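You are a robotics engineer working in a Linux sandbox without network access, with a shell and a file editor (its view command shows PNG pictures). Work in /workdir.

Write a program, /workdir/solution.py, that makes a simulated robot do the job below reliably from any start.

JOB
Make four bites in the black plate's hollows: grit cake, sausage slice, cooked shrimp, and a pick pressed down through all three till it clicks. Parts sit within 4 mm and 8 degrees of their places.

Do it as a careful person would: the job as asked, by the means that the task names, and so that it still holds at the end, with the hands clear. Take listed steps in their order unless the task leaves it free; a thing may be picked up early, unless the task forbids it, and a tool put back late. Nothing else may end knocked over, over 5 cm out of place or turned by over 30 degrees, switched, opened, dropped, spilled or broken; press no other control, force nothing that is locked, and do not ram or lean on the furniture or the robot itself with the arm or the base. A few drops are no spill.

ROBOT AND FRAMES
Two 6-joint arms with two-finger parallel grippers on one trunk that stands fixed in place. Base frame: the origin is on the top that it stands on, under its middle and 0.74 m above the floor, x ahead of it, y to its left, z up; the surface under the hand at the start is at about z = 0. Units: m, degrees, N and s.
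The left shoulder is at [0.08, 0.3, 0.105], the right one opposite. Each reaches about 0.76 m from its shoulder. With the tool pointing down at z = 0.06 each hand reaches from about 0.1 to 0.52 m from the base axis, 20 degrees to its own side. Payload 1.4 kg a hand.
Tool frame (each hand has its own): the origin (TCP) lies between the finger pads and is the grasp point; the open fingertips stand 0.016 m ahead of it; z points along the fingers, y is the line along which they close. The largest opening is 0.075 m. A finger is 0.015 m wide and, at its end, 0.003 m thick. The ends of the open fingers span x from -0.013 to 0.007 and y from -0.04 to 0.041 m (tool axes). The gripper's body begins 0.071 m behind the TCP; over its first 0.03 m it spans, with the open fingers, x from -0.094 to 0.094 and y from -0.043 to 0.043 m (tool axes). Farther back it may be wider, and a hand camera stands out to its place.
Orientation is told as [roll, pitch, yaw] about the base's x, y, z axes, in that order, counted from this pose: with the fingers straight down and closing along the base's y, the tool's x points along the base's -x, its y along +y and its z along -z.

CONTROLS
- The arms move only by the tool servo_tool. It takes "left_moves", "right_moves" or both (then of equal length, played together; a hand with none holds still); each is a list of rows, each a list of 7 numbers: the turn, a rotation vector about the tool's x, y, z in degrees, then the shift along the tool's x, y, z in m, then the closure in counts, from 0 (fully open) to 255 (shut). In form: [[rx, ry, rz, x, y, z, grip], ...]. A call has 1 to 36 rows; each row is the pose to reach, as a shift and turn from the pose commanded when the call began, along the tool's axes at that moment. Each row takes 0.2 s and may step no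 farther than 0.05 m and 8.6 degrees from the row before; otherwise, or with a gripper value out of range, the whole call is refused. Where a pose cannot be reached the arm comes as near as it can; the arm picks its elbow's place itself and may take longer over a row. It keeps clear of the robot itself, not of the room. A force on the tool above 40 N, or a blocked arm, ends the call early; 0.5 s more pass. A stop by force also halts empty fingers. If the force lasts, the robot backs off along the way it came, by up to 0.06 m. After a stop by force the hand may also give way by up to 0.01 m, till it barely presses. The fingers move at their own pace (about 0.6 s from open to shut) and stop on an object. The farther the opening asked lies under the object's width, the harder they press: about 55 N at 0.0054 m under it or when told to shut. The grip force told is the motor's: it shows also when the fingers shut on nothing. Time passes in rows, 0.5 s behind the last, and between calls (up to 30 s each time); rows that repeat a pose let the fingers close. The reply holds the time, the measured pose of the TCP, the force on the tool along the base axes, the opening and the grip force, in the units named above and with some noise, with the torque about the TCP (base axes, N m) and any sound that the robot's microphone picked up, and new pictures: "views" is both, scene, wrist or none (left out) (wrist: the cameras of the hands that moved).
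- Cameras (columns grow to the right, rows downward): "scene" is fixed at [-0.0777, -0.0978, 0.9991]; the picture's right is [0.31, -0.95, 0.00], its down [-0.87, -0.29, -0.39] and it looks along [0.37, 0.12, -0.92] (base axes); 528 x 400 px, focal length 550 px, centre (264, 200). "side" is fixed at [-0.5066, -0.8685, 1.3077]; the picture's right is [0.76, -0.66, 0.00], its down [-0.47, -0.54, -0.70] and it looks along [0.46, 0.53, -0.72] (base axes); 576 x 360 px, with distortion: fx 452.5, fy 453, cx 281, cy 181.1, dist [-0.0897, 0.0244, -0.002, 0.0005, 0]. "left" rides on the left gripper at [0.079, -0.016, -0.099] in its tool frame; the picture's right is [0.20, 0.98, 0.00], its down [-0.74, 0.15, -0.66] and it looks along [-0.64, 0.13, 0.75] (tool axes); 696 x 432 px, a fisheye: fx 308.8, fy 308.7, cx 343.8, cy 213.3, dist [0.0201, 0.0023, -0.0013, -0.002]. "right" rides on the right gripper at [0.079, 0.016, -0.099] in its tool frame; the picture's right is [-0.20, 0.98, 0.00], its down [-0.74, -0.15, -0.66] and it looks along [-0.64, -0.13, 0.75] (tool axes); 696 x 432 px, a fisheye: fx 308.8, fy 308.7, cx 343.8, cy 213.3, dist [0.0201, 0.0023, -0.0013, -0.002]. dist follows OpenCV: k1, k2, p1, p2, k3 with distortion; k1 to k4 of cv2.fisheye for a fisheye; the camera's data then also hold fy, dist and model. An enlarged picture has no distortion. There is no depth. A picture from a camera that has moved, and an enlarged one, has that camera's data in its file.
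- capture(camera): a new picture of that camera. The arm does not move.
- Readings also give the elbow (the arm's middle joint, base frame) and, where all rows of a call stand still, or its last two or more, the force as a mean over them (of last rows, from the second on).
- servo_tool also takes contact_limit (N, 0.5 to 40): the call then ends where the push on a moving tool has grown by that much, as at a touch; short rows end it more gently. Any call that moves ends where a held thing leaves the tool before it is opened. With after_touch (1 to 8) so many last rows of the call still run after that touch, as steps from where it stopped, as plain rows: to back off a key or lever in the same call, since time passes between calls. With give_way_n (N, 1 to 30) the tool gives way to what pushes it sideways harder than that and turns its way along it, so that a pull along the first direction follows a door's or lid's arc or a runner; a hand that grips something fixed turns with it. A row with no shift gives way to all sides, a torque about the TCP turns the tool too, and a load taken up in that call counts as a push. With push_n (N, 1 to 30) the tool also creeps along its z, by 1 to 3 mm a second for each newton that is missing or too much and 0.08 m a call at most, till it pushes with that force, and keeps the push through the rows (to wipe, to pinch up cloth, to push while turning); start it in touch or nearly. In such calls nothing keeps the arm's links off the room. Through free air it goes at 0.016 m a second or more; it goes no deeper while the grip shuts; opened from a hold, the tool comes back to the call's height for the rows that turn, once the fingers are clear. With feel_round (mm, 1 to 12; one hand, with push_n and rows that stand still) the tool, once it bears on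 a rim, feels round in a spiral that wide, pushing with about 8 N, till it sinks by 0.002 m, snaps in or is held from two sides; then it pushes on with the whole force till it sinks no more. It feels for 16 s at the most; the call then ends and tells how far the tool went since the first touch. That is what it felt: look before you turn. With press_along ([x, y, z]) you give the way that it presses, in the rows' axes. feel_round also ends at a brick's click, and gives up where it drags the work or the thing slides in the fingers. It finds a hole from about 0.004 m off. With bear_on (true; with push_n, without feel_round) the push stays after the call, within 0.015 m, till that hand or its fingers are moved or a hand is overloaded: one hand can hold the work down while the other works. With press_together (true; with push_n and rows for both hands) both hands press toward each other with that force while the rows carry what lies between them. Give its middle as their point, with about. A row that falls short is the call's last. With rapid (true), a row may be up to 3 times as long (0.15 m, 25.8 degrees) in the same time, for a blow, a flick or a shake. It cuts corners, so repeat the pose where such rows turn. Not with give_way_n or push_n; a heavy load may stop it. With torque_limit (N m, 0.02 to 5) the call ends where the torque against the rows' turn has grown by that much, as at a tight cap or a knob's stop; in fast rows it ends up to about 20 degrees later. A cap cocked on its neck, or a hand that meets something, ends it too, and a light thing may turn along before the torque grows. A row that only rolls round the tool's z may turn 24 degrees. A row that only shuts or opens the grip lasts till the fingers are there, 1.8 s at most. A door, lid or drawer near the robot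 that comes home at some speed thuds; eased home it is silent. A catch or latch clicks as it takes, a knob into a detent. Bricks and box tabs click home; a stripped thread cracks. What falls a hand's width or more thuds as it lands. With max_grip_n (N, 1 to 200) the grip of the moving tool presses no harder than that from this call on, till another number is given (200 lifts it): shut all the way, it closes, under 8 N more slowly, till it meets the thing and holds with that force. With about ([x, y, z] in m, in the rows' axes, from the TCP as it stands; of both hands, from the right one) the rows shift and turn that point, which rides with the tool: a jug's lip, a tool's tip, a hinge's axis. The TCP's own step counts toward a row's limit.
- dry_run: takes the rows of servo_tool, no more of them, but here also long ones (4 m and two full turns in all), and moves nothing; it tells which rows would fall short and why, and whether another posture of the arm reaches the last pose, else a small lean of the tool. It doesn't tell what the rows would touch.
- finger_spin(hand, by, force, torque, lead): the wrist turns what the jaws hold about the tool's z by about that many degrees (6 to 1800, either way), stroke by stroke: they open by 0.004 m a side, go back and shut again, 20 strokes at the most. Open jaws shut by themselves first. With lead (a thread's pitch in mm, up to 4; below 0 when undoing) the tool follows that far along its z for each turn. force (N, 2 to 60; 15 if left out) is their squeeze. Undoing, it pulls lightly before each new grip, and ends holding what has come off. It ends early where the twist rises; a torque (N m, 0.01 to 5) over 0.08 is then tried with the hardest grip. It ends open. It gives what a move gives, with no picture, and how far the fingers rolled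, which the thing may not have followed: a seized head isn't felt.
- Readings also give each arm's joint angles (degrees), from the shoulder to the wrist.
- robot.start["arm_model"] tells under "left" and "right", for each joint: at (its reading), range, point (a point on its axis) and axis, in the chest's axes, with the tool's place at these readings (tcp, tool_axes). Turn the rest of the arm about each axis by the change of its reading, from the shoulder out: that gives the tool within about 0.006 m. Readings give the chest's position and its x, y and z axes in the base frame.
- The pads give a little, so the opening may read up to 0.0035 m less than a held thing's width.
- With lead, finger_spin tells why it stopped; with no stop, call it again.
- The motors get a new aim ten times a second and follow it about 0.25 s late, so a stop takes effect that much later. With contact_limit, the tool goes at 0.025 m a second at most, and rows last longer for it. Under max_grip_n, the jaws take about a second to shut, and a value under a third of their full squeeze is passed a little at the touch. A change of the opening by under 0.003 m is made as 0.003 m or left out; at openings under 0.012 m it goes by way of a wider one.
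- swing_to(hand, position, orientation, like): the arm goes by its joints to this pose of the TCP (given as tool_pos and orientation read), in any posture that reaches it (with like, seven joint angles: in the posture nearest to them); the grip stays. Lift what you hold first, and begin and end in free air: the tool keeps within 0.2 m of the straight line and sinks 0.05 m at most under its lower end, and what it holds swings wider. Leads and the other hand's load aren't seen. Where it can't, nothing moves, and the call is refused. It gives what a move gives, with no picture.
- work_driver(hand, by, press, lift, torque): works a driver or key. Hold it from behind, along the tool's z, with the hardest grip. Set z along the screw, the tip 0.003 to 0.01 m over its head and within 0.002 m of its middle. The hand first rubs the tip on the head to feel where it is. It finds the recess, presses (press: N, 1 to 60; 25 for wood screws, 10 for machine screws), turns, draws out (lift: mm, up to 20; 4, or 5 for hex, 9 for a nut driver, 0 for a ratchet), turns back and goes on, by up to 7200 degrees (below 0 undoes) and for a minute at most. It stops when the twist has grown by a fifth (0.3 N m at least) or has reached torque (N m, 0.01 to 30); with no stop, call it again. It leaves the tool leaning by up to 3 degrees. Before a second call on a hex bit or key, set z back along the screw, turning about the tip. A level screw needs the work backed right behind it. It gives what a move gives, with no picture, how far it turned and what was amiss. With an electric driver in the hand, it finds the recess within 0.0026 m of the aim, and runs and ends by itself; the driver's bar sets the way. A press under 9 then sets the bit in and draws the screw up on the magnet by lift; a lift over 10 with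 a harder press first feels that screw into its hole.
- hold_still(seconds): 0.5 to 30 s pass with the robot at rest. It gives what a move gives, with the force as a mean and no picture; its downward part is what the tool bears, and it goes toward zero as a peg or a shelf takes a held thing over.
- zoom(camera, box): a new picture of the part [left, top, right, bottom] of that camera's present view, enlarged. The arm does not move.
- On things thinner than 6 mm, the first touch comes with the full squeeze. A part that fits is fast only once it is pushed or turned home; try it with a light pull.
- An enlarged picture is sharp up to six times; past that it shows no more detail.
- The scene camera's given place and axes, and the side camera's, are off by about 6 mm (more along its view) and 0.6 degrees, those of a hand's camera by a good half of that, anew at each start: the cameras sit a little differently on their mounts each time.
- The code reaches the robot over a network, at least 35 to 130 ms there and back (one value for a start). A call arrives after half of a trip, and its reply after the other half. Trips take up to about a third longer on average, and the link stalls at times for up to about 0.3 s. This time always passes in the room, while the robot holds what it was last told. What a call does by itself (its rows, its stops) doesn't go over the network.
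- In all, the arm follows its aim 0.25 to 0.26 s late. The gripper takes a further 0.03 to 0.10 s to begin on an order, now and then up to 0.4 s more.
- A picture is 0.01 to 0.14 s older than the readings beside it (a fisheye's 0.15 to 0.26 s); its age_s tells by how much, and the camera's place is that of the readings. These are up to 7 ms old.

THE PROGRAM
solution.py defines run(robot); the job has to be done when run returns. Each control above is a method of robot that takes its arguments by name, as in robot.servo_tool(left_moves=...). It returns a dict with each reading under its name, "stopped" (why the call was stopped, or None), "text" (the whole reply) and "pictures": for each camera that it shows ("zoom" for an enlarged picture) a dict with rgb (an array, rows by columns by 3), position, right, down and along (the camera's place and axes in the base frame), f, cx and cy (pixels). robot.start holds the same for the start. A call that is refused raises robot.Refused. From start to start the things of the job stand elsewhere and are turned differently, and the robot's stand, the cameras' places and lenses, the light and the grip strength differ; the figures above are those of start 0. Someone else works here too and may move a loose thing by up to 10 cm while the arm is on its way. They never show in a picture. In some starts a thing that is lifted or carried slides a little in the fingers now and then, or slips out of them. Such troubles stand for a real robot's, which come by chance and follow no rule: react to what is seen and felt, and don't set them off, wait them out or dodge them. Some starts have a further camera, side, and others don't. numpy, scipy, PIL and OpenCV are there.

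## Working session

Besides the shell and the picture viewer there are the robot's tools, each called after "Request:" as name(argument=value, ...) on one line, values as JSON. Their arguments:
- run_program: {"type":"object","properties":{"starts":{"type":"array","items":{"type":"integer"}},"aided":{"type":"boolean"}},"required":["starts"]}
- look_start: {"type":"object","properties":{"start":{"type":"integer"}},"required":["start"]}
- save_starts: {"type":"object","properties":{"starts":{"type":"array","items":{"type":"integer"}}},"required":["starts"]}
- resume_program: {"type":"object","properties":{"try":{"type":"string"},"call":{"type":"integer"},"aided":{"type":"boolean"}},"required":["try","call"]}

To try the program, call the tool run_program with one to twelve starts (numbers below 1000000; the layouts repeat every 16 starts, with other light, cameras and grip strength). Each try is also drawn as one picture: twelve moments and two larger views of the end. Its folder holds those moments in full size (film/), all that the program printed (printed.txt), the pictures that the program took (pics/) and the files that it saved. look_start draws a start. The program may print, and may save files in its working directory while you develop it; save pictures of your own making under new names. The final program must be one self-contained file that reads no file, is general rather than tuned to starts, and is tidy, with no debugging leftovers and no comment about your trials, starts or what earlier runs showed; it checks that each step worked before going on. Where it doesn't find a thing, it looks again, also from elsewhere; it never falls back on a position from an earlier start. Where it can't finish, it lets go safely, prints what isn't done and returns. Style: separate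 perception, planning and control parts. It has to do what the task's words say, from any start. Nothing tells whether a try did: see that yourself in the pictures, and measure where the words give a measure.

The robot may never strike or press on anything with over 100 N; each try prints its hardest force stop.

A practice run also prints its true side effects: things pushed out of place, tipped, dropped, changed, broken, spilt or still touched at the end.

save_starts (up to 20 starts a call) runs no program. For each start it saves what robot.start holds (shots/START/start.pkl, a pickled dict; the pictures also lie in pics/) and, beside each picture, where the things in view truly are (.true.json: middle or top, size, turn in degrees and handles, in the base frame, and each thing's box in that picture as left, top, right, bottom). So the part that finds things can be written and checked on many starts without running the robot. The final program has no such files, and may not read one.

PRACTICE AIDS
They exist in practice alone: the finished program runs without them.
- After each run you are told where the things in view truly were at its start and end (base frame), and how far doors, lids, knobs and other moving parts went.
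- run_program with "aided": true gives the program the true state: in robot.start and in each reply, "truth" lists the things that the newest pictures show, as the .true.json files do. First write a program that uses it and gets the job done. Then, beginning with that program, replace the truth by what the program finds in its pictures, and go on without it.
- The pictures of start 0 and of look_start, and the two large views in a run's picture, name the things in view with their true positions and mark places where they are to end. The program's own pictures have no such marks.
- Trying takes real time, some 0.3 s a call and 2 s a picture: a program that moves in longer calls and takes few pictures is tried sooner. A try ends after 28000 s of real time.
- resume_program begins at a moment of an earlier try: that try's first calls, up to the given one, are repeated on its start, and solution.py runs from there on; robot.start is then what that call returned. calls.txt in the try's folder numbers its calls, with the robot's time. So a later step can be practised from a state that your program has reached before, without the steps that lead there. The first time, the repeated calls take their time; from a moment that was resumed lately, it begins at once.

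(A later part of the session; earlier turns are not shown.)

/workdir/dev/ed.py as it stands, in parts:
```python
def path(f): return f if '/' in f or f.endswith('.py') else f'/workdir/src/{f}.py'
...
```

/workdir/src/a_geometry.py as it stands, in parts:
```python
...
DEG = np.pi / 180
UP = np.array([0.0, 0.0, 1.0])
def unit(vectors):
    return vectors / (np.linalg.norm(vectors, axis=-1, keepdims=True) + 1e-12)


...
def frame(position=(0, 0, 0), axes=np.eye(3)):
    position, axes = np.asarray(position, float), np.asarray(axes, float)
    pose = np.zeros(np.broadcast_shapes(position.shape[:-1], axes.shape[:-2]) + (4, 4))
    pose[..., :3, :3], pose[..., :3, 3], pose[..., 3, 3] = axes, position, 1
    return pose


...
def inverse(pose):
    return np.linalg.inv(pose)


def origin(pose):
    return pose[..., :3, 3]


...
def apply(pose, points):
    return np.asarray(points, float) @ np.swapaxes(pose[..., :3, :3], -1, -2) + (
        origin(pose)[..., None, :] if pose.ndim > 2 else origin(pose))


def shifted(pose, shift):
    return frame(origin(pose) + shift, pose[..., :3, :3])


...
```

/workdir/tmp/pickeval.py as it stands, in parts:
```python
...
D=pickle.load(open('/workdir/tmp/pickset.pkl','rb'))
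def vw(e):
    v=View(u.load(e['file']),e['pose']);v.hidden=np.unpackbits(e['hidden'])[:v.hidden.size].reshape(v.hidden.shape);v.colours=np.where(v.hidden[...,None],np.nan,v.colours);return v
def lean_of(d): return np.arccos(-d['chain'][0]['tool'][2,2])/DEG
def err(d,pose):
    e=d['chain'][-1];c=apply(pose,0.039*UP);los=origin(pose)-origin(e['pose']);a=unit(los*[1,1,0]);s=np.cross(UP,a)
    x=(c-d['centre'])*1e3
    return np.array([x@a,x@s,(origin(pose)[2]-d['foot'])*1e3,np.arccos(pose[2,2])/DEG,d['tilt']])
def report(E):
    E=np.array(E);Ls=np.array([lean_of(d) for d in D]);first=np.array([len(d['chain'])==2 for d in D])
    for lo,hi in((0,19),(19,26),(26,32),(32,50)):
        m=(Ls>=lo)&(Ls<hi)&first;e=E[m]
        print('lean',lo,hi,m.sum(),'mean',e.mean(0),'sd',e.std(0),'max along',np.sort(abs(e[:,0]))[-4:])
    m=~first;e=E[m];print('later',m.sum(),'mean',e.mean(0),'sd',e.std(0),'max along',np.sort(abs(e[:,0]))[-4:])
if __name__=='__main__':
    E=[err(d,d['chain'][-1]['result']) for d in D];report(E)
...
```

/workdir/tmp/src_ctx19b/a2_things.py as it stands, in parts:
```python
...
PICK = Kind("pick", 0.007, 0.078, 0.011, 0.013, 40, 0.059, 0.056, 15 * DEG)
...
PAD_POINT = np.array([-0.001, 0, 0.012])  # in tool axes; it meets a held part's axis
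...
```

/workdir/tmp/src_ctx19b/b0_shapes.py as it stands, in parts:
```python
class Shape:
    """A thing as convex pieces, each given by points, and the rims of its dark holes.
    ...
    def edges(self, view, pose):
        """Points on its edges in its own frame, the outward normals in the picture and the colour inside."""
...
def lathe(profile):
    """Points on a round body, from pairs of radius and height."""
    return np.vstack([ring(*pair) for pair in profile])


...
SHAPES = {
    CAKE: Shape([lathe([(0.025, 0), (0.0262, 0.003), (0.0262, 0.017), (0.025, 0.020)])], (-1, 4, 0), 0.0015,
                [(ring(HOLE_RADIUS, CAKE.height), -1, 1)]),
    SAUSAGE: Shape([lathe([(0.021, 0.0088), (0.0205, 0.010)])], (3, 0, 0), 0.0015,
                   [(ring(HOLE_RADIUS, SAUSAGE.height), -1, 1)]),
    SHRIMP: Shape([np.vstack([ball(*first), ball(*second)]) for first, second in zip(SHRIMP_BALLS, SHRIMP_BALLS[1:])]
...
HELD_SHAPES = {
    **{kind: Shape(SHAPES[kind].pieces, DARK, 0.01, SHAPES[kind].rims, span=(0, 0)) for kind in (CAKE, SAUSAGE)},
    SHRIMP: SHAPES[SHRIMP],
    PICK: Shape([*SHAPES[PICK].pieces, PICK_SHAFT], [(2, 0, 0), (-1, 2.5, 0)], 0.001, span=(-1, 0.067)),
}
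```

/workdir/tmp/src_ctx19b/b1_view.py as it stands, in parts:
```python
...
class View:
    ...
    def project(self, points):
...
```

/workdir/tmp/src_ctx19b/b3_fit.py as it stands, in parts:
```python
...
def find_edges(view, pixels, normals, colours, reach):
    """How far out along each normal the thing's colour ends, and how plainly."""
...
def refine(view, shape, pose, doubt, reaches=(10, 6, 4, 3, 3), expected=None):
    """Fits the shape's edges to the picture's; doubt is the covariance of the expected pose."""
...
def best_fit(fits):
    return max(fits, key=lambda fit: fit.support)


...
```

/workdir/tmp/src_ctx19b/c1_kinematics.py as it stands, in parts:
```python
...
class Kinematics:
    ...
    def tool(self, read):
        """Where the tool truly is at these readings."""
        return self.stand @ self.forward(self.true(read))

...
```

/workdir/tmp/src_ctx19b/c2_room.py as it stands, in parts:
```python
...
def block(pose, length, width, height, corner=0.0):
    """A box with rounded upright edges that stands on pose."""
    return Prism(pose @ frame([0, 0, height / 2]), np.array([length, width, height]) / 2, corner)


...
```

View /workdir/tmp/a.png

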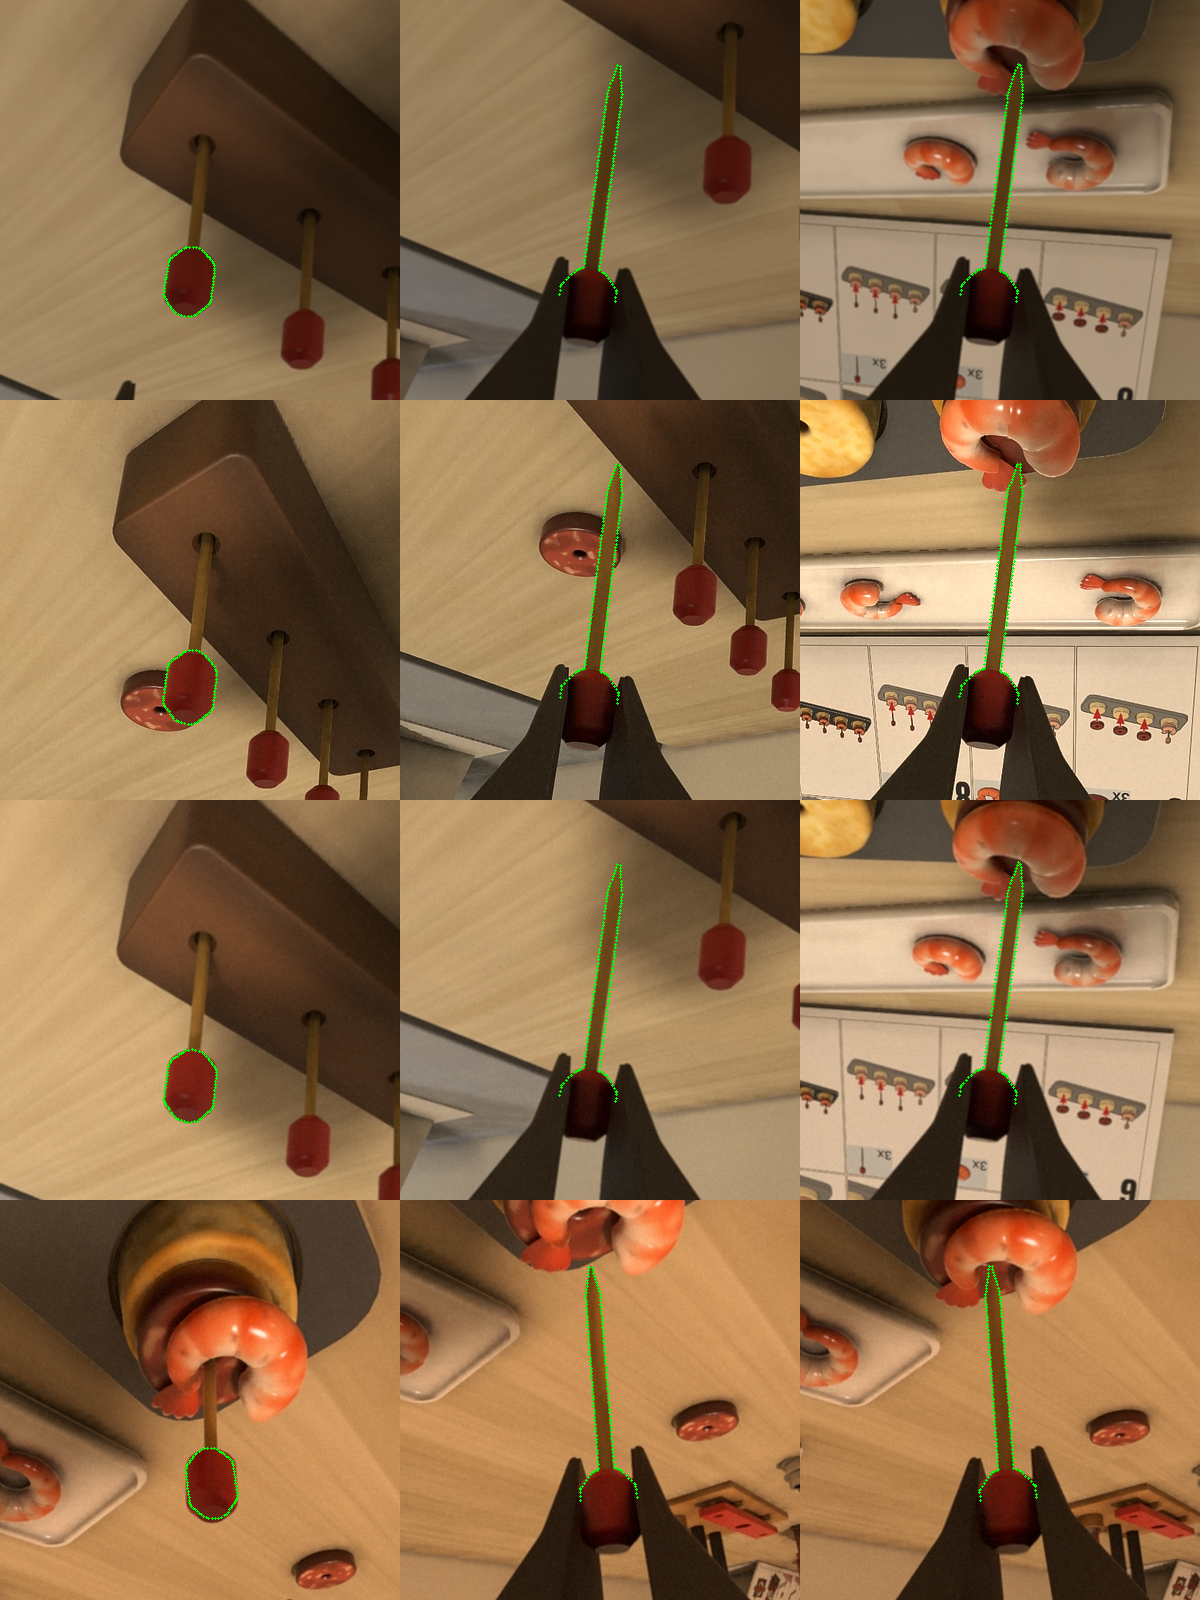

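```bash
cd /workdir && cat src/b4_calibrate.py | sed -n 1,200p; cat dev/lib.py
```

```text
# What is usual for an arm's errors and how far they stray: joint offsets, its foot's shift and tilt, its camera's turn.
USUAL_ERRORS = np.r_[np.array([0, 0.1, 0.4, 0, 0, 0]) * DEG, 0, 0, -0.001, 0, -DEG, 0, np.zeros(3)]
ERROR_SPREAD = np.r_[np.array([0.4, 0.35, 0.35, 2.5, 1.5, 3]) * DEG, 0.012, 0.003, 0.002, 0.15 * DEG, 0.35 * DEG, 1e-4,
                     np.full(3, 0.3 * DEG)]

Snapshot = namedtuple("Snapshot", "picture angles opening")


def hand_view(snapshot, kinematics, mount):
    """A hand camera's picture from where it truly was taken, less the fingers."""
    tool = kinematics.tool(snapshot.angles)
    return View(snapshot.picture, tool @ mount, on_hand=True).without(fingers(snapshot.opening).solid(tool), 4)


def find_mount(snapshots, mount):
    """The camera's pose in the tool's frame, from the open fingers as they stand out in all the pictures."""
    brightest = np.percentile([snapshot.picture["rgb"] for snapshot in snapshots], 85, axis=0)
    view, shape = View({**snapshots[0].picture, "rgb": brightest}, mount, on_hand=True), fingers(snapshots[0].opening)
    starts = [search(view, shape, frame(depth * mount[:3, 2]), 0.012)[0] for depth in np.linspace(-0.018, 0.018, 7)]
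    doubt = spread(0.006, 0.006, 0.3, 0.3)
    fit = best_fit(refine(view, shape, start, doubt, (20, 12, 8, 6, 4, 3, 3), np.eye(4)) for start in starts)
    return inverse(fit.pose) @ mount, fit.support


def calibrate(snapshots, kinematics, mount, plate, leeway):
    """Sets the arm's errors so that all its views agree on the plate, which lies within leeway of the given pose.

    Returns the camera's mount, the plate's pose and each view's misfit.
    """
    angles = np.array([snapshot.angles for snapshot in snapshots])
    usual, spreads = np.r_[USUAL_ERRORS, 0, 0, 0], np.r_[ERROR_SPREAD, leeway, leeway, leeway / 0.2]

    def model(errors):
        kinematics.set_errors(errors[:6], errors[6:12])
        return frame(axes=turn(errors[12:15])) @ mount, nudged(plate, np.r_[errors[15:17], 0, 0, 0, errors[17]])

    def misfits(errors):
        camera, pose = model(errors)
        return np.einsum("nij,nj->ni", weights, difference(kinematics.tool(angles) @ camera @ sightings, pose))

    errors = usual
    for slack in (6, 2, 1):
        camera, pose = model(errors)
        views = [hand_view(snapshot, kinematics, camera) for snapshot in snapshots]
        if slack > 2:
            fits = [refine(view, PLATE_OUTLINE, search(view, PLATE_OUTLINE, pose, 0.05, np.arange(-6, 7, 3) * DEG)[0],
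                           spread(0.02, 0.02, 3, 3), (40, 30, 20, 12, 8), pose) for view in views]
        else:
            fits = [refine(view, PLATE_SHAPE, pose, spread(0.004, 0.004, 1, 1), (8 * slack, 8, 5, 3, 3))
                    for view in views]
        sightings = np.array([inverse(view.pose) @ fit.pose for view, fit in zip(views, fits)])
        scatter = slack ** 2 * spread(0.0004, 0.0004, 0.12, 0.1)
        weights = np.array([np.linalg.cholesky(np.linalg.inv(fit.covariance + scatter)).T for fit in fits])
        errors = least_squares(lambda errors: np.r_[misfits(errors).ravel(), (errors - usual) / spreads], errors,
                               x_scale=spreads, loss="soft_l1", f_scale=2).x
    misfit = np.linalg.norm(misfits(errors), axis=1)
    return *model(errors), np.where([fit.support > 0.5 for fit in fits], misfit, np.inf)
import sys,os; sys.path.insert(0,'/workdir/dev')
import u,pickle,json,glob,time
from u import wr,tile,shot,truth
for f in ['a_geometry','a2_things','b1_view','b0_shapes']+sorted(os.path.basename(f)[:-3] for p in('b[2-9]*','c*','d*') for f in glob.glob(f'/workdir/src/{p}.py')):
    exec(compile(open(f'/workdir/src/{f}.py').read(),f,'exec'))
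def kind_of(t): return {'grit cake':CAKE,'sausage slice':SAUSAGE,'cooked shrimp':SHRIMP,'bamboo pick':PICK}.get(t['name'])
def plate_of(T):
    pl=[t for t in T if 'plate' in t['name']][0];return level([*pl['centre'][:2],0],(pl['yaw']%180-180)*DEG)
```

```bash
cd /workdir && cat > tmp/pk2.py <<'E'
import sys; sys.path.insert(0,"/workdir/tmp")
from pickeval import *
# residual of the head's top end against the present fit, and the opening
print(D[0]['chain'][0].keys())
R=[]
for d in D:
    if len(d['chain'])!=2: continue
    e=d['chain'][-1];v=vw(e);pose=e['result']
    shp=Shape(SHAPES[PICK].pieces,(2,0,0),0.0005,span=(0.0775,1))
    pts,nrm,col=shp.edges(v,pose);px=v.project(apply(pose,pts))
    off,st=find_edges(v,px,nrm,col,8)
    m=st>0.15
    R.append([lean_of(d),err(d,pose)[0],np.median(off[m]) if m.any() else np.nan,m.sum(),len(m),e['opening']*1e3,np.median(st)])
    if abs(R[-1][1])>2.5 or R[-1][0]>32: print(d['run'],np.array(R[-1]))
R=np.array(R)
for lo,hi in((0,19),(19,26),(26,32),(32,50)):
    r=R[(R[:,0]>=lo)&(R[:,0]<hi)&np.isfinite(R[:,2])]
    print(lo,len(r),r.mean(0),r.std(0),'corr %.2f %.2f'%(np.corrcoef(r[:,1],r[:,2])[0,1],np.corrcoef(r[:,1],r[:,5])[0,1]))
E
python tmp/pk2.py
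```

```text
dict_keys(['tag', 'n', 'pose', 'hidden', 'kind', 'prior', 'tool', 'opening', 'result', 'score', 'file'])
069_start39 [34.9 -1.8 -5.4 25.  25.  12.6  1.4]
069_start42 [35.6 -1.3 -5.9 22.  26.  12.6  1.9]
069_start47 [34.9  0.5 -5.4 26.  26.  12.9  1.8]
070_start55 [35.1 -0.9 -5.8 26.  26.  12.8  1.5]
070_start58 [35.8 -0.7 -7.2 25.  25.  12.8  1. ]
070_start63 [35.  -0.9 -5.6 26.  26.  12.8  2.1]
073_start71 [34.7 -0.8 -5.7 25.  25.  12.5  1.5]
073_start79 [35.   0.4 -5.5 26.  26.  12.9  2. ]
076_start87 [35.1 -0.8 -5.6 25.  25.  12.9  1.7]
076_start90 [35.2  0.8 -4.1 27.  27.  12.7  1.6]
079_start15 [34.9 -0.  -5.7 26.  26.  12.9  1.9]
079_start31 [35.3  0.5 -5.9 26.  26.  12.5  1.8]
079_start47 [35.  -0.5 -6.  25.  25.  12.9  1.6]
081_start15 [34.7 -0.2 -5.5 25.  25.  12.9  2.1]
081_start31 [34.9  0.3 -4.9 26.  26.  12.9  1.9]
081_start95 [34.9  0.  -6.  26.  26.  12.5  1.9]
082_start202 [35.5 -1.7 -6.5 26.  26.  12.6  1. ]
082_start207 [35.4  0.8 -4.2 27.  27.  12.7  1.3]
084_start215 [34.9 -1.6 -5.9 25.  25.  12.6  1.6]
084_start218 [35.7 -5.1 -6.8 24.  27.  12.5  0.5]
084_start218 [35.   7.4 -1.9 18.  26.  12.5  1.7]
084_start220 [35.1  1.2 -6.1 25.  25.  12.6  1.9]
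0 193 [14.9  0.   0.8 17.  20.6 12.6  0.3] [1.5 0.7 0.7 1.9 1.6 0.1 0.2] corr 0.44 -0.09
19 41 [22.  -0.4 -0.2 17.6 22.3 12.6  0.2] [0.2 0.6 1.1 4.  0.6 0.1 0.1] corr 0.23 0.06
26 29 [29.3 -0.2 -6.3 23.5 24.6 12.7  0.8] [0.3 0.9 2.4 3.  0.6 0.1 0.5] corr 0.22 -0.23
32 22 [35.1 -0.2 -5.5 25.1 25.8 12.7  1.6] [0.3 2.1 1.  1.9 0.7 0.2 0.4] corr 0.81 -0.02
```

```bash
cd /workdir && grep -n "" runs/084_start218/trace.txt | awk -F: '$1>0' | grep -n -i -E "pick|press|thread|settle|Setback|NoWay" | sed -n 1,90p | cut -c1-220; cat dev/trace.py | head -80
```

```text
7:7:12 14   measure pick [0.360 -0.179 0.005] d [-1.0 0.6 0.1 -0.0] sup 0.89 cand 1.00 vs true [-0.5 1.5 0.1] tilt 3
8:8:13 14   measure pick [0.405 -0.171 0.005] d [-0.8 -0.0 0.1 -0.0] sup 0.91 cand 0.99 vs true [-0.4 1.7 0.1] tilt 3
9:9:14 14   measure pick [0.450 -0.163 0.005] d [-0.6 -0.7 0.1 -0.0] sup 0.91 cand 0.99 vs true [-0.2 1.8 0.1] tilt 3
11:11:16 14   measure pick [0.495 -0.154 0.005] d [1.0 0.2 0.0 0.0] sup 0.91 cand 0.97 vs true [-9.7 46.6 0.0] tilt 3
24:24:80 119   settle [-1.0 -0.6 -0.9 -0.2 0.1 -0.0] calls 1
25:25:82 123   settle [0.4 0.0 0.6 -0.2 0.1 0.2] calls 2
30:30:91 134   settle [0.1 0.1 0.8 -0.1 -0.2 0.1] calls 1
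31:31:94 141   settle [1.0 -0.1 -1.2 -0.0 0.0 -0.2] calls 3
38:38:105 153   settle [-1.0 0.1 -0.5 -0.1 -0.0 -0.1] calls 1
39:39:106 155   settle [0.7 0.7 0.2 0.0 -0.0 0.1] calls 1
44:44:115 167   settle [0.4 -0.1 0.2 0.3 -0.2 -0.2] calls 1
45:45:117 171   settle [0.2 -0.7 -0.9 -0.1 -0.1 -0.1] calls 2
52:52:128 183   settle [1.1 0.9 1.6 0.0 -0.3 0.3] calls 1
53:53:129 185   settle [0.5 0.1 0.3 -0.2 -0.3 0.1] calls 1
58:58:142 205   settle [0.0 0.0 0.1 -0.0 -0.2 0.1] calls 5
59:59:144 209   settle [0.7 0.4 1.6 0.3 -0.1 -0.1] calls 2
67:67:158 229   settle [0.9 -0.0 -1.4 -0.2 -0.1 -0.0] calls 4
68:68:160 234   settle [0.0 0.3 -0.1 0.0 0.0 0.2] calls 2
75:75:178 261   settle [0.0 -0.4 0.3 -0.2 -0.2 0.1] calls 4
76:76:179 263   settle [0.5 0.6 1.3 -0.2 -0.2 -0.0] calls 1
84:84:191 280   settle [-0.2 -0.5 -1.9 -0.2 0.3 -0.3] calls 2
85:85:194 286   settle [-1.1 0.3 0.7 -0.1 0.3 0.0] calls 3
94:94:210 305   settle [-0.0 0.2 1.4 0.0 -0.2 0.1] calls 1
95:95:213 311   settle [0.4 -0.3 -0.4 -0.0 0.2 0.0] calls 3
102:102:224 326   settle [0.2 1.4 0.0 -0.2 0.3 0.1] calls 1
103:103:225 328   settle [-0.1 -0.2 0.3 0.2 0.1 -0.2] calls 1
113:113:242 351   settle [-0.0 0.3 -0.6 -0.3 -0.1 0.1] calls 1
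114:114:243 353   settle [-0.2 0.4 -0.2 -0.1 -0.0 0.1] calls 1
118:118:248 357 MOVE pick left [0.360 -0.179 0.005] -> 0 cost 0.5 lean -35
119:119:252 364   measure pick [0.352 -0.182 0.006] d [-7.5 -2.2 1.0 0.0] sup 0.91 cand 0.89 vs true [2.4 -6.4 1.0] tilt 3
120:120:252 364 LEFT LOOSE pick 0 [395.5 46.4 6.0] 
121:121:254 366   settle [-0.6 0.8 -0.1 -0.0 0.2 0.0] calls 1
122:122:255 368   settle [-0.7 0.6 0.2 0.1 0.1 -0.1] calls 1
124:124:260 374   held pick d(tool) [0.8 0.1 -4.1 -0.9 3.0 0.6] sup 0.91 tilt 3.1 grip 31.6 vs true [-5.3 -19.4 7.1] tilt 7
125:125:263 379   held pick d(tool) [0.5 -0.2 -0.4 -0.0 0.8 0.0] sup 0.91 tilt 0.9 grip 31.8 vs true [-0.7 -6.0 2.8] tilt 4
128:128:267 387   settle [-0.8 0.1 1.0 -0.1 -0.2 -0.2] calls 4
129:129:270 393   settle [0.5 -0.3 -0.0 0.1 -0.2 0.2] calls 3
130:130:271 395   settle [-0.3 0.5 -0.9 -0.1 -0.1 0.1] calls 1
132:132:274 399 NOWAY the pick did not go home
133:133:277 402   held pick d(tool) [3.4 -0.3 -2.9 0.2 4.2 -0.2] sup 0.91 tilt 4.1 grip 32.0 vs true [1.8 -6.4 3.7] tilt 8
136:136:278 405   settle [0.3 -0.2 0.6 -0.3 -0.4 -0.1] calls 1
137:137:279 407   settle [0.2 -0.3 0.9 -0.2 -0.1 0.1] calls 1
138:138:280 409   settle [-0.4 -0.1 0.6 -0.2 0.0 0.0] calls 1
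141:141:282 411   before press [-0.8 -0.2 4.8 0.1 0.1 -0.4]
142:142:290 424   press False [4.3 -0.4 0.1 0.3 -1.1 0.8] calls 8
143:143:292 426 NOWAY the pick did not go home
144:144:295 431   held pick d(tool) [3.5 1.7 -5.1 -0.9 5.6 0.9] sup 0.91 tilt 5.6 grip 32.2 vs true [-4.9 -4.7 2.4] tilt 12
147:147:300 442   settle [-1.1 -0.1 -0.4 -0.2 0.3 -0.1] calls 5
148:148:303 448   settle [-0.6 -0.1 0.8 -0.2 0.0 0.2] calls 3
149:149:304 450   settle [0.5 -0.5 0.5 -0.2 -0.2 -0.0] calls 1
152:152:306 453   before press [-0.2 -0.0 5.6 -0.2 -0.0 0.1]
153:153:313 465 SETBACK the left arm stopped: stopped in row 5 (left hand): the held thing left the tool; the commanded pose is now the measured one
154:154:313 465   get clear holding pick opening 0.0000 tool [0.312 0.228 0.060]
156:156:317 468   held pick d(tool) [3.9 -0.9 -0.7 0.4 2.8 -0.4] sup 0.06 tilt 5.0 grip 41.8 vs true [-16.0 -3.5 44.3] tilt 6
157:157:318 470 SETBACK the pick has left the fingers
161:161:325 476   measure pick [0.404 -0.175 0.005] d [-0.9 0.8 0.1 0.0] sup 0.91 cand 1.00 vs true [1.3 1.2 0.1] tilt 3
162:162:326 476   measure pick [0.448 -0.166 0.005] d [0.5 0.2 0.1 -0.0] sup 0.91 cand 1.00 vs true [1.5 1.0 0.1] tilt 3
163:163:327 476   measure pick [0.493 -0.158 0.005] d [1.7 -0.5 0.0 0.0] sup 0.91 cand 0.97 vs true [-8.0 45.5 0.0] tilt 3
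172:172:338 476   TILTED bamboo pick [0.316 0.216 0.051] foot/top [0.011 0.091] tilt 6
174:174:364 504   measure pick [0.335 0.222 0.005] d [5.5 3.5 0.0 -0.0] sup 0.91 cand 0.84 vs true [-11.5 16.7 -6.0] tilt 6
175:175:364 504 MOVE pick left [0.335 0.222 0.005] -> 0 cost 0.7 lean -15
177:177:370 523   measure pick [0.322 0.204 0.005] d [-13.6 -19.0 0.0 -0.0] sup 0.64 cand 0.91 vs true [7.9 3.5 -5.9] tilt 6
178:178:370 523 MOVE pick right [0.322 0.204 0.005] -> 0 cost 0.5 lean -35
180:180:378 541   measure pick [0.326 0.218 0.005] d [5.1 15.1 0.1 -0.0] sup 0.55 cand 0.91 vs true [-7.3 8.3 -5.9] tilt 6
181:181:378 541 MOVE pick right [0.326 0.218 0.005] -> 0 cost 0.6 lean -35
183:183:381 544   measure pick [0.325 0.218 0.005] d [-1.3 -0.8 0.1 0.0] sup 0.52 cand 0.91 vs true [-6.5 7.0 -5.8] tilt 6
184:184:381 544 LEFT LOOSE pick 0 [-3.5 9.0 5.2] 
185:185:384 549   settle [-0.6 -1.2 -1.6 -0.1 0.1 0.1] calls 2
186:186:385 551   settle [0.4 0.2 -0.1 0.3 0.2 -0.0] calls 1
188:188:392 556   held pick d(tool) [-1.5 2.1 -4.8 -2.6 1.4 1.8] sup 0.91 tilt 3.7 grip 31.6 vs true [-7.2 2.2 -2.3] tilt 4
189:189:395 559   held pick d(tool) [0.3 0.1 -0.3 -0.1 0.6 0.1] sup 0.91 tilt 1.4 grip 31.4 vs true [-5.3 4.6 -1.7] tilt 3
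193:193:395 559 NOWAY the shrimp of bite 1 has moved
194:194:398 563   held pick d(tool) [-0.1 -0.1 0.2 0.0 -0.0 -0.0] sup 0.91 tilt 0.7 grip 31.6 vs true [-8.3 0.1 -2.8] tilt 5
195:195:403 574   settle [-0.2 0.6 -0.4 0.1 -0.4 -0.2] calls 5
196:196:409 586   settle [-0.9 1.1 -0.6 -0.1 -0.2 0.0] calls 6
197:197:410 588   settle [-2.6 -2.8 -7.0 -0.9 0.5 -0.2] calls 1
198:198:412 590 NOWAY the pick did not go home
199:199:415 593   held pick d(tool) [0.7 -0.7 -0.6 0.5 1.0 -0.4] sup 0.91 tilt 0.4 grip 31.2 vs true [-4.7 6.4 -2.8] tilt 5
200:200:422 608   settle [-2.2 -3.6 -8.0 -1.0 0.3 -0.0] calls 7
209:209:423 609 NOWAY the pick did not go home
210:210:426 612   held pick d(tool) [-0.4 -0.3 0.4 0.2 -0.3 -0.1] sup 0.91 tilt 0.4 grip 31.4 vs true [-7.7 2.7 -2.7] tilt 5
211:211:433 627   settle [0.3 -0.4 0.1 0.1 0.0 -0.1] calls 7
220:220:434 629   settle [-0.5 -0.0 -1.2 0.1 -0.0 -0.2] calls 1
221:221:435 631   settle [-1.5 -1.8 -5.7 -0.9 0.4 0.1] calls 1
222:222:437 633 NOWAY the pick did not go home
223:223:440 637   held pick d(tool) [0.9 -0.3 -1.1 0.1 1.4 -0.1] sup 0.90 tilt 1.4 grip 31.5 vs true [-4.0 5.5 -2.8] tilt 4
224:224:443 643   settle [-0.5 0.7 -0.6 0.2 -0.1 -0.3] calls 3
225:225:444 646   settle [-0.0 -0.1 -0.5 -0.0 -0.0 -0.1] calls 1
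226:226:445 648   settle [-0.9 -1.6 -7.2 -0.7 0.5 -0.1] calls 1
227:227:447 649 NOWAY the pick did not go home


# ---- dev trace
import sys
def tilt(pose): return np.arccos(np.clip(pose[..., 2, 2], -1, 1))
_KN={'grit cake':CAKE,'sausage slice':SAUSAGE,'cooked shrimp':SHRIMP,'bamboo pick':PICK}
_U=np.array([1e3,1e3,1e3,1/DEG,1/DEG,1/DEG]);_G={}
def _f(x,n=1): return '['+' '.join('%.*f'%(n,v) for v in np.ravel(x))+']'
def P(*a):
    open('trace.txt','a').write('%d %.0f '%(_G['r'].n,_G['r'].clock)+' '.join(map(str,a))+'\n')
def _keep(tag,view,**k):
    LOG.append(dict(tag=tag,n=_G['r'].n,pose=view.pose,hidden=np.packbits(view.hidden),truth=_G['r'].truth,**k))
def _wrapf(name,after):
    f=globals()[name]
    def g(*a,**k):
        r=f(*a,**k);after(r,*a,**k);return r
    globals()[name]=g
def _wrapm(cls,name,after=None,before=None):
    f=getattr(cls,name)
    def g(*a,**k):
        if before: before(*a,**k)
        r=f(*a,**k)
        if after: after(r,*a,**k)
        return r
    setattr(cls,name,g)
def _true(kind,pose):
    """truth of the nearest such part relative to the true plate, in my plate frame; and mine"""
    T=_G['r'].truth;W=_G['job'].world
    if not T or W.plate is None: return ''
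    for t in T:
        if 'plate' in t['name']: _G['plate']=level([*t['centre'][:2],0],(t['yaw']%180-180)*DEG)
    C=[t for t in T if _KN.get(t['name']) is kind]
    if not C or 'plate' not in _G: return ''
    mine=inverse(W.plate)@pose;loc=[apply(inverse(_G['plate']),[*t['centre'][:2],t['foot_top_z'][0]]) for t in C];i=np.argmin([np.linalg.norm(l-origin(mine)) for l in loc])
    return 'vs true %s tilt %s'%(_f((origin(mine)-loc[i])*1e3),C[i].get('tilt'))+(' yaw %.0f'%(wrap(heading(mine)-C[i]['yaw']*DEG+heading(_G['plate']))/DEG) if kind is SHRIMP else '')
def _mp(r,view,part,reach,*a,**k):
    if reach==0.008 and r.score<0.6: return
    P('  measure',part.kind.name[:4],_f(origin(r.pose),3),'d',_f((difference(r.pose,part.pose)*_U)[[0,1,2,5]]),'sup %.2f'%r.score,'cand %.2f'%part.score,_true(r.kind,r.pose));_keep('part',view,kind=part.kind.name,prior=part.pose,reach=reach,result=r.pose,score=r.score)
def _mh(r,view,part,tool,opening):
    P('  held',part.kind.name[:4],'d(tool)',_f(difference(inverse(tool)@r.pose,inverse(tool)@part.pose)*_U),'sup %.2f'%r.score,'tilt %.1f'%(tilt(r.pose)/DEG),'grip %.1f'%max(a.squeeze for a in _G['job'].arms),_true(r.kind,r.pose));_keep('held',view,kind=part.kind.name,prior=part.pose,tool=tool,opening=opening,result=r.pose,score=r.score)
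def _ml(r,view,plate):
    P('  plate d',_f(difference(r.pose,plate)*_U),'sup %.2f'%r.support);_keep('plate',view,prior=plate,result=r.pose)
_wrapf('measure_part',_mp);_wrapf('measure_held',_mh);_wrapf('measure_plate',_ml)
_wrapf('calibrate',lambda r,s,K,m,p,l:P('calib',_f(r[2]),'plate d',_f(difference(r[1],p)*_U),'off',_f(K.offsets/DEG)))
_wrapm(Arm,'settle',lambda r,a,*b,**k:P('  settle',_f(r*_U),'calls',_G['r'].n-_G['n0']),lambda *a,**k:_G.update(n0=_G['r'].n))
def _fo(r,a,*b,**k):
    if _G.get('settling') and len(b[0]): _G['hist'].append((_f((a.aim-a.angles)/DEG,2),_f((b[0][-1]-a.angles)/DEG,2),_f(a.way,0),_f(_G['r'].last[a.name+'_ft_force'])))
_wrapm(Arm,'follow',_fo)
def _se(r,a,*b,**k):
    _G['settling']=False
    if len(_G['hist'])>6:
        P('     angles',_f(a.angles/DEG,0))
        for h in _G['hist']: P('     aim-read %s goal-read %s way %s F %s'%h)
_wrapm(Arm,'settle',_se,lambda *a,**k:_G.update(settling=True,hist=[]))
_wrapm(Arm,'first_barred',lambda r,a,q:r is None or P('  BARRED',a.name,r,'of',len(q),_f(q[r]/DEG,0),'%.3f'%a.opening))
_wrapm(Arm,'snapshot',lambda r,a:a.calibrated or LOG.append(dict(tag='cal',n=_G['r'].n,arm=a.name,angles=r.angles,opening=r.opening,mount=a.mount,plate=_G['job'].world.plate)))
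_wrapm(Arm,"slide",lambda r,a,t,*s:(s or origin(t)[2]<0.11 and a.closure==SHUT) and P('  slide',_f(difference(a.tool,t)*_U)))
_wrapm(Arm,'close',lambda r,a,f,*b:P('  shut %.4f %.1f N asked %.4f'%(a.opening,a.squeeze,f),'stop' if a.aim is None else ''))
_wrapm(Arm,'take_aim',lambda r,a:origin(a.tool)[2]<0.1 and P('  take aim',_f(difference(a.tool,_G['t0'])*_U)),lambda a:_G.update(t0=a.tool))
_wrapm(Arm,'press',lambda r,a,t,f:P('  press',r,_f(difference(a.tool,t)*_U),'calls',_G['r'].n-_G['n0']),lambda a,t,f:(_G.update(n0=_G['r'].n),P('  before press',_f(difference(a.tool,t)*_U))))
_wrapm(Job,'choose',lambda m,*a:P('MOVE',m.part.kind.name,m.arm.name,_f(origin(m.part.pose),3),'->',m.hollow if m.spot is None else _f(origin(m.spot),3),'cost %.1f lean %.0f'%(m.cost,np.arccos(np.clip(-m.grip[2,2],-1,1))/DEG*np.sign(m.grip[2,0]+1e-9))))
def _sv(r,j):
    W=j.world;P('survey plate',_f(origin(W.plate),3),'%.1f'%(heading(W.plate)/DEG),'card',_f(origin(W.card),3),[sum(p.kind is k for p in W.loose) for k in KINDS],'spots',len(W.spots))
    cv2.imwrite('clutter%d.png'%_G['r'].n,np.uint8(np.clip(128+W.clutter*2000,0,255)).T[::-1,::-1])
_wrapm(Job,'survey',_sv)
def _acc(r,w,part,h):
    p=inverse(w.site(h))@part.pose
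    P('PLACED' if r else 'LEFT LOOSE',part.kind.name,h,_f(origin(p)*1e3),'%.1f'%((heading(p)-SHRIMP_TURN)/DEG) if part.kind is SHRIMP else '')
_wrapm(World,'accept',_acc)
def _gc(j):
    if j.move: P('  get clear holding',j.move.part.kind.name,'opening %.4f'%j.move.arm.opening,'tool',_f(origin(j.move.arm.tool),3))
_wrapm(Job,'get_clear',None,_gc)
def _tr(r,j):
    for t in _G['r'].truth or []:
        if t['name'] in _KN and (t.get('tilt') or 0)>3: P('  TILTED',t['name'],_f(t['centre'],3),'foot/top',_f(t['foot_top_z'],3),'tilt',t.get('tilt'))
    P('  bites',[len(b) for b in j.world.bites],'strays',[(p.kind.name,_f(origin(p.pose),3)) for p in j.world.strays()])
_wrapm(Job,'survey',_tr)
_wrapm(Job,'__init__',lambda r,j,robot:(_G.update(job=j),LOG.append(dict(tag='start',n=0,start={k:v for k,v in robot.start.items() if k!='pictures'}))))
_si=Setback.__init__
def _sb(s,m): _si(s,m);_G['settling']=False;sys._getframe(2).f_code.co_name=='set_fingers' or P(type(s).__name__.upper(),m.replace('\n',' ')[:200])
```

```bash
cd /workdir && cat > tmp/pk3.py <<'E'
import sys; sys.path.insert(0,"/workdir/tmp")
from pickeval import *
from multiprocessing import Pool
def mid(in_hand):
    z=unit(in_hand[:3,2]*[1,0,1]);x=unit(in_hand[:3,0]-z*(in_hand[:3,0]@z));head=apply(in_hand,0.067*UP)*[1,0,1]
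    return frame(head-0.067*z,np.column_stack([x,np.cross(z,x),z]))
def mh(view,pose,tool,P):
    shape=P.get('shape',HELD_SHAPES[PICK]);across,upward=tool[:3,1],pose[:3,2]
    axes = np.column_stack([np.cross(across, upward), across, upward])
    lever = apply(tool, PAD_POINT) - origin(pose)
    freedom = np.block([[axes, np.cross(lever, axes.T).T], [0 * axes, axes]]) * [*P['sh'],*(np.array(P['tu'])*DEG)]
    starts, reaches = shifted(pose, np.outer([0, -0.004], upward)), (24, 16, 10, 6, 4, 3, 3)
    return best_fit(refine(view, shape, start, freedom @ freedom.T, reaches, pose) for start in starts).pose
base=dict(sh=(0.0007,0.0007,0.002),tu=(1.5,4,0.01))
VAR={'base':base,
 'mid':dict(base,mid=1),
 'mid tight':dict(sh=(0.0015,0.0002,0.002),tu=(0.3,4,0.01),mid=1),
 'mid tighter':dict(sh=(0.002,0.0001,0.002),tu=(0.1,4,0.01),mid=1),
 'loose':dict(sh=(0.002,0.0007,0.002),tu=(1.5,4,0.01)),
 'loose3':dict(sh=(0.004,0.0007,0.003),tu=(1.5,6,0.01)),
}
def one(d):
    V=[vw(e) for e in d['chain']];out={}
    for k,P in VAR.items():
        ih=inverse(d['chain'][0]['tool'])@d['chain'][0]['prior']
        for v,e in zip(V,d['chain']):
            if P.get('mid'): ih=mid(ih)
            pose=mh(v,e['tool']@ih,e['tool'],P);ih=inverse(e['tool'])@pose
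        out[k]=err(d,pose)
    return out
if __name__=='__main__':
    with Pool(2) as p: R=p.map(one,D)
    for k in VAR:
        print('==',k);report([r[k] for r in R]);print([r[k][0].round(1) for r,d in zip(R,D) if d['run']=='084_start218' and lean_of(d)>32])
E
time OMP_NUM_THREADS=1 python tmp/pk3.py
```

```text
== base
lean 0 19 193 mean [ 0.   0.2 -0.1  0.7  0.7] sd [0.7 0.5 0.6 0.5 0.6] max along [1.7 1.8 1.9 2.3]
lean 19 26 42 mean [-0.4 -0.1  0.5  0.7  0.7] sd [0.6 0.4 0.6 0.6 0.7] max along [1.4 1.6 1.8 1.8]
lean 26 32 29 mean [-0.2  0.   0.5  0.4  0.4] sd [0.9 0.5 0.5 0.2 0.6] max along [1.5 1.5 1.5 1.7]
lean 32 50 22 mean [-0.2 -0.1  0.8  0.6  0.9] sd [2.1 0.5 0.9 0.3 0.9] max along [1.7 1.8 5.1 7.4]
later 13 mean [-0.7  0.3  1.   1.3  2. ] sd [1.7 0.5 0.8 1.6 3.5] max along [1.2 1.5 4.  4.5]
[np.float64(-5.1), np.float64(-4.5), np.float64(-4.0), np.float64(7.4)]
== mid
lean 0 19 193 mean [ 0.   0.2 -0.1  0.8  0.7] sd [0.7 0.5 0.6 0.5 0.6] max along [1.7 1.7 1.9 2.2]
lean 19 26 42 mean [-0.4 -0.1  0.5  0.7  0.7] sd [0.6 0.4 0.5 0.6 0.7] max along [1.3 1.5 1.8 1.8]
lean 26 32 29 mean [-0.2  0.   0.5  0.5  0.4] sd [0.9 0.5 0.5 0.3 0.6] max along [1.5 1.5 1.5 1.7]
lean 32 50 22 mean [-0.2 -0.1  0.9  0.6  0.9] sd [2.1 0.5 0.9 0.3 0.9] max along [1.6 1.8 5.2 7.5]
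later 13 mean [-0.7  0.3  1.   1.3  2. ] sd [1.6 0.5 0.8 1.6 3.5] max along [1.2 1.5 3.8 4.3]
[np.float64(-5.2), np.float64(-4.3), np.float64(-3.8), np.float64(7.5)]
== mid tight
lean 0 19 193 mean [ 0.5  0.3 -0.6  0.8  0.7] sd [0.7 0.5 0.5 0.5 0.6] max along [2.  2.  2.1 2.4]
lean 19 26 42 mean [ 0.7 -0.1 -0.3  0.9  0.7] sd [0.7 0.4 0.5 0.5 0.7] max along [1.5 1.6 1.8 2.1]
lean 26 32 29 mean [0.7 0.  0.  0.7 0.4] sd [0.7 0.5 0.3 0.3 0.6] max along [1.6 1.7 1.8 2.4]
lean 32 50 22 mean [ 0.7 -0.1  0.6  1.2  0.9] sd [2.  0.5 0.5 1.7 0.9] max along [1.3 1.4 2.5 8.8]
later 13 mean [0.8 0.3 0.2 2.1 2. ] sd [1.1 0.5 1.  3.  3.5] max along [1.6 1.7 1.9 2.8]
[np.float64(-2.5), np.float64(-1.1), np.float64(-1.6), np.float64(8.8)]
== mid tighter
lean 0 19 193 mean [ 0.6  0.3 -0.6  0.8  0.7] sd [1.3 0.5 1.  0.5 0.6] max along [3.2 3.4 3.5 4.1]
lean 19 26 42 mean [ 1.3 -0.1 -0.7  1.1  0.7] sd [1.3 0.4 0.8 0.5 0.7] max along [3.1 3.1 3.2 3.5]
lean 26 32 29 mean [ 1.1  0.  -0.1  1.   0.4] sd [1.3 0.5 0.5 0.9 0.6] max along [2.7 2.9 3.5 4.5]
lean 32 50 22 mean [ 0.9 -0.1  0.5  1.4  0.9] sd [2.  0.5 0.5 2.3 0.9] max along [1.6 1.6 2.1 9.1]
later 13 mean [0.9 0.3 0.  2.6 2. ] sd [1.7 0.5 1.3 4.  3.5] max along [2.2 2.3 3.8 3.9]
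[np.float64(-1.3), np.float64(0.2), np.float64(-3.8), np.float64(9.1)]
== loose
lean 0 19 193 mean [ 1.1  0.3 -1.1  1.1  0.7] sd [0.7 0.5 0.5 0.5 0.6] max along [2.6 2.6 2.6 3.2]
lean 19 26 42 mean [ 1.3 -0.1 -0.8  1.3  0.7] sd [0.7 0.4 0.6 0.5 0.7] max along [2.1 2.1 2.3 2.4]
lean 26 32 29 mean [ 1.6  0.  -0.5  1.2  0.4] sd [0.7 0.5 0.4 0.4 0.6] max along [2.5 2.7 2.8 2.9]
lean 32 50 22 mean [ 1.7 -0.1 -0.   1.6  0.9] sd [1.9 0.5 0.8 0.4 0.9] max along [2.7 2.8 2.8 8.6]
later 13 mean [ 1.9  0.3 -0.5  2.5  2. ] sd [1.4 0.5 1.1 2.4 3.5] max along [2.9 2.9 3.1 4.2]
[np.float64(-2.1), np.float64(-1.3), np.float64(-0.7), np.float64(8.6)]
== loose3
lean 0 19 193 mean [ 3.1  0.3 -3.1  1.9  0.7] sd [0.8 0.5 0.8 0.6 0.6] max along [4.7 4.9 5.3 5.3]
lean 19 26 42 mean [ 4.2 -0.1 -3.1  2.7  0.7] sd [1.  0.4 0.8 0.5 0.7] max along [5.4 5.4 5.7 5.8]
lean 26 32 29 mean [ 4.9  0.  -2.5  3.2  0.4] sd [0.9 0.5 0.5 0.7 0.6] max along [6.3 6.3 6.4 6.5]
lean 32 50 22 mean [ 5.  -0.1 -1.5  4.   0.9] sd [1.4 0.5 0.7 0.8 0.9] max along [6.2 6.5 6.6 9.4]
later 13 mean [ 5.9  0.3 -2.7  5.2  2. ] sd [1.5 0.5 1.9 3.7 3.5] max along [6.9 7.7 8.  8.2]
[np.float64(3.0), np.float64(4.0), np.float64(2.9), np.float64(9.4)]
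real	1m48.895s
user	3m23.122s
sys	0m3.594s
```

```bash
cd /workdir && cat > tmp/pk4.py <<'E'
import sys; sys.path.insert(0,"/workdir/tmp")
import pk3
from pk3 import *
def shp(r,top=0.067,tip=0.0):
    return Shape([*SHAPES[PICK].pieces, lathe([(0.0004, tip), (r, 0.009), (r, 0.061)])], [(2, 0, 0), (-1, 2.5, 0)], 0.001, span=(-1, top))
VAR.clear()
for r in (0.00195,0.0019,0.00185):
    VAR[f'r{r} loose3']=dict(sh=(0.004,0.0007,0.003),tu=(1.5,6,0.01),shape=shp(r))
    VAR[f'r{r} mid']=dict(sh=(0.002,0.0002,0.002),tu=(0.35,5,0.01),mid=1,shape=shp(r))
if __name__=='__main__':
    with Pool(2) as p: R=p.map(one,D)
    for k in VAR:
        print('==',k);report([r[k] for r in R]);print(np.array([r[k][0].round(1) for r,d in zip(R,D) if d['run']=='084_start218' and lean_of(d)>32]))
E
time OMP_NUM_THREADS=1 python tmp/pk4.py
```

```text
== r0.00195 loose3
lean 0 19 193 mean [ 2.3  0.3 -2.4  1.7  0.7] sd [0.8 0.5 0.7 0.7 0.6] max along [3.8 4.2 4.4 4.5]
lean 19 26 42 mean [ 3.4 -0.1 -2.5  2.4  0.7] sd [0.9 0.4 0.8 0.5 0.7] max along [4.6 4.6 5.1 5.1]
lean 26 32 29 mean [ 4.   0.  -2.   2.9  0.4] sd [0.9 0.5 0.5 0.7 0.6] max along [5.1 5.6 5.6 6. ]
lean 32 50 22 mean [ 4.2 -0.1 -1.2  3.5  0.9] sd [1.3 0.5 0.6 0.9 0.9] max along [5.2 5.4 5.6 8.3]
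later 13 mean [ 4.8  0.3 -2.   4.7  2. ] sd [1.2 0.5 1.6 3.7 3.5] max along [5.4 6.4 6.7 6.7]
[2.6 3.4 2.7 8.3]
== r0.00195 mid
lean 0 19 193 mean [ 0.5  0.3 -0.5  0.9  0.7] sd [0.7 0.5 0.5 0.5 0.6] max along [1.9 2.  2.  2.2]
lean 19 26 42 mean [ 0.7 -0.1 -0.4  1.   0.7] sd [0.6 0.4 0.5 0.5 0.7] max along [1.4 1.4 1.5 2. ]
lean 26 32 29 mean [ 0.7  0.  -0.   0.8  0.4] sd [0.8 0.5 0.3 0.4 0.6] max along [1.7 1.8 1.8 2.5]
lean 32 50 22 mean [ 0.7 -0.1  0.5  1.4  0.9] sd [1.4 0.5 0.4 1.5 0.9] max along [1.2 1.2 1.5 6.8]
later 13 mean [1.  0.3 0.1 2.5 2. ] sd [0.9 0.5 1.  3.6 3.5] max along [1.4 1.5 2.  2.6]
[-1.1 -0.  -1.   6.8]
== r0.0019 loose3
lean 0 19 193 mean [ 1.4  0.3 -1.6  1.5  0.7] sd [0.8 0.5 0.7 0.6 0.6] max along [3.  3.2 3.5 3.7]
lean 19 26 42 mean [ 2.4 -0.1 -1.8  2.1  0.7] sd [1.  0.4 0.8 0.5 0.7] max along [3.8 4.  4.1 4.2]
lean 26 32 29 mean [ 2.9  0.  -1.4  2.5  0.4] sd [1.  0.5 0.4 0.7 0.6] max along [4.  4.6 4.7 4.7]
lean 32 50 22 mean [ 3.1 -0.1 -0.7  3.   0.9] sd [1.2 0.5 0.6 1.  0.9] max along [3.9 4.1 4.3 7. ]
later 13 mean [ 3.5  0.3 -1.3  4.   2. ] sd [1.  0.5 1.3 3.6 3.5] max along [3.9 4.7 5.  5.2]
[1.8 2.6 1.8 7. ]
== r0.0019 mid
lean 0 19 193 mean [ 0.2  0.3 -0.3  0.9  0.7] sd [0.7 0.5 0.5 0.5 0.6] max along [1.7 1.7 1.8 2. ]
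lean 19 26 42 mean [ 0.4 -0.1 -0.2  1.   0.7] sd [0.6 0.4 0.5 0.6 0.7] max along [1.1 1.1 1.3 1.7]
lean 26 32 29 mean [0.4 0.  0.1 0.7 0.4] sd [0.8 0.5 0.3 0.4 0.6] max along [1.5 1.5 1.6 2.3]
lean 32 50 22 mean [ 0.5 -0.1  0.6  1.4  0.9] sd [1.4 0.5 0.4 1.6 0.9] max along [1.  1.1 1.1 6.4]
later 13 mean [0.8 0.3 0.3 2.4 2. ] sd [0.7 0.5 0.9 3.5 3.5] max along [1.1 1.1 1.7 2.2]
[-1.1  0.1 -0.9  6.4]
== r0.00185 loose3
lean 0 19 193 mean [ 0.4  0.3 -0.6  1.2  0.7] sd [0.8 0.5 0.7 0.6 0.6] max along [2.1 2.2 2.5 2.9]
lean 19 26 42 mean [ 1.3 -0.1 -0.9  1.8  0.7] sd [1.  0.4 0.8 0.5 0.7] max along [2.7 2.8 3.1 3.3]
lean 26 32 29 mean [ 1.6  0.  -0.7  2.   0.4] sd [1.  0.5 0.4 0.7 0.6] max along [2.8 3.4 3.5 3.6]
lean 32 50 22 mean [ 1.7 -0.1 -0.1  2.4  0.9] sd [1.1 0.5 0.5 1.2 0.9] max along [2.6 2.9 2.9 5.4]
later 13 mean [ 1.9  0.3 -0.4  3.4  2. ] sd [0.9 0.5 1.  3.7 3.5] max along [2.6 2.6 2.8 3.4]
[0.6 1.6 0.1 5.4]
== r0.00185 mid
lean 0 19 193 mean [-0.1  0.3 -0.1  0.9  0.7] sd [0.6 0.5 0.4 0.5 0.6] max along [1.5 1.6 1.8 1.9]
lean 19 26 42 mean [ 0.1 -0.1  0.   1.   0.7] sd [0.6 0.4 0.4 0.6 0.7] max along [1.  1.  1.1 1.4]
lean 26 32 29 mean [0.  0.  0.3 0.8 0.4] sd [0.8 0.5 0.3 0.4 0.6] max along [1.2 1.5 1.6 1.9]
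lean 32 50 22 mean [ 0.1 -0.1  0.7  1.4  0.9] sd [1.4 0.5 0.4 1.6 0.9] max along [0.8 0.9 1.3 6. ]
later 13 mean [0.4 0.3 0.5 2.4 2. ] sd [0.7 0.5 0.8 3.6 3.5] max along [0.8 1.2 1.2 1.9]
[-1.3 -0.  -1.2  6. ]
real	1m49.710s
user	3m23.268s
sys	0m3.453s
```

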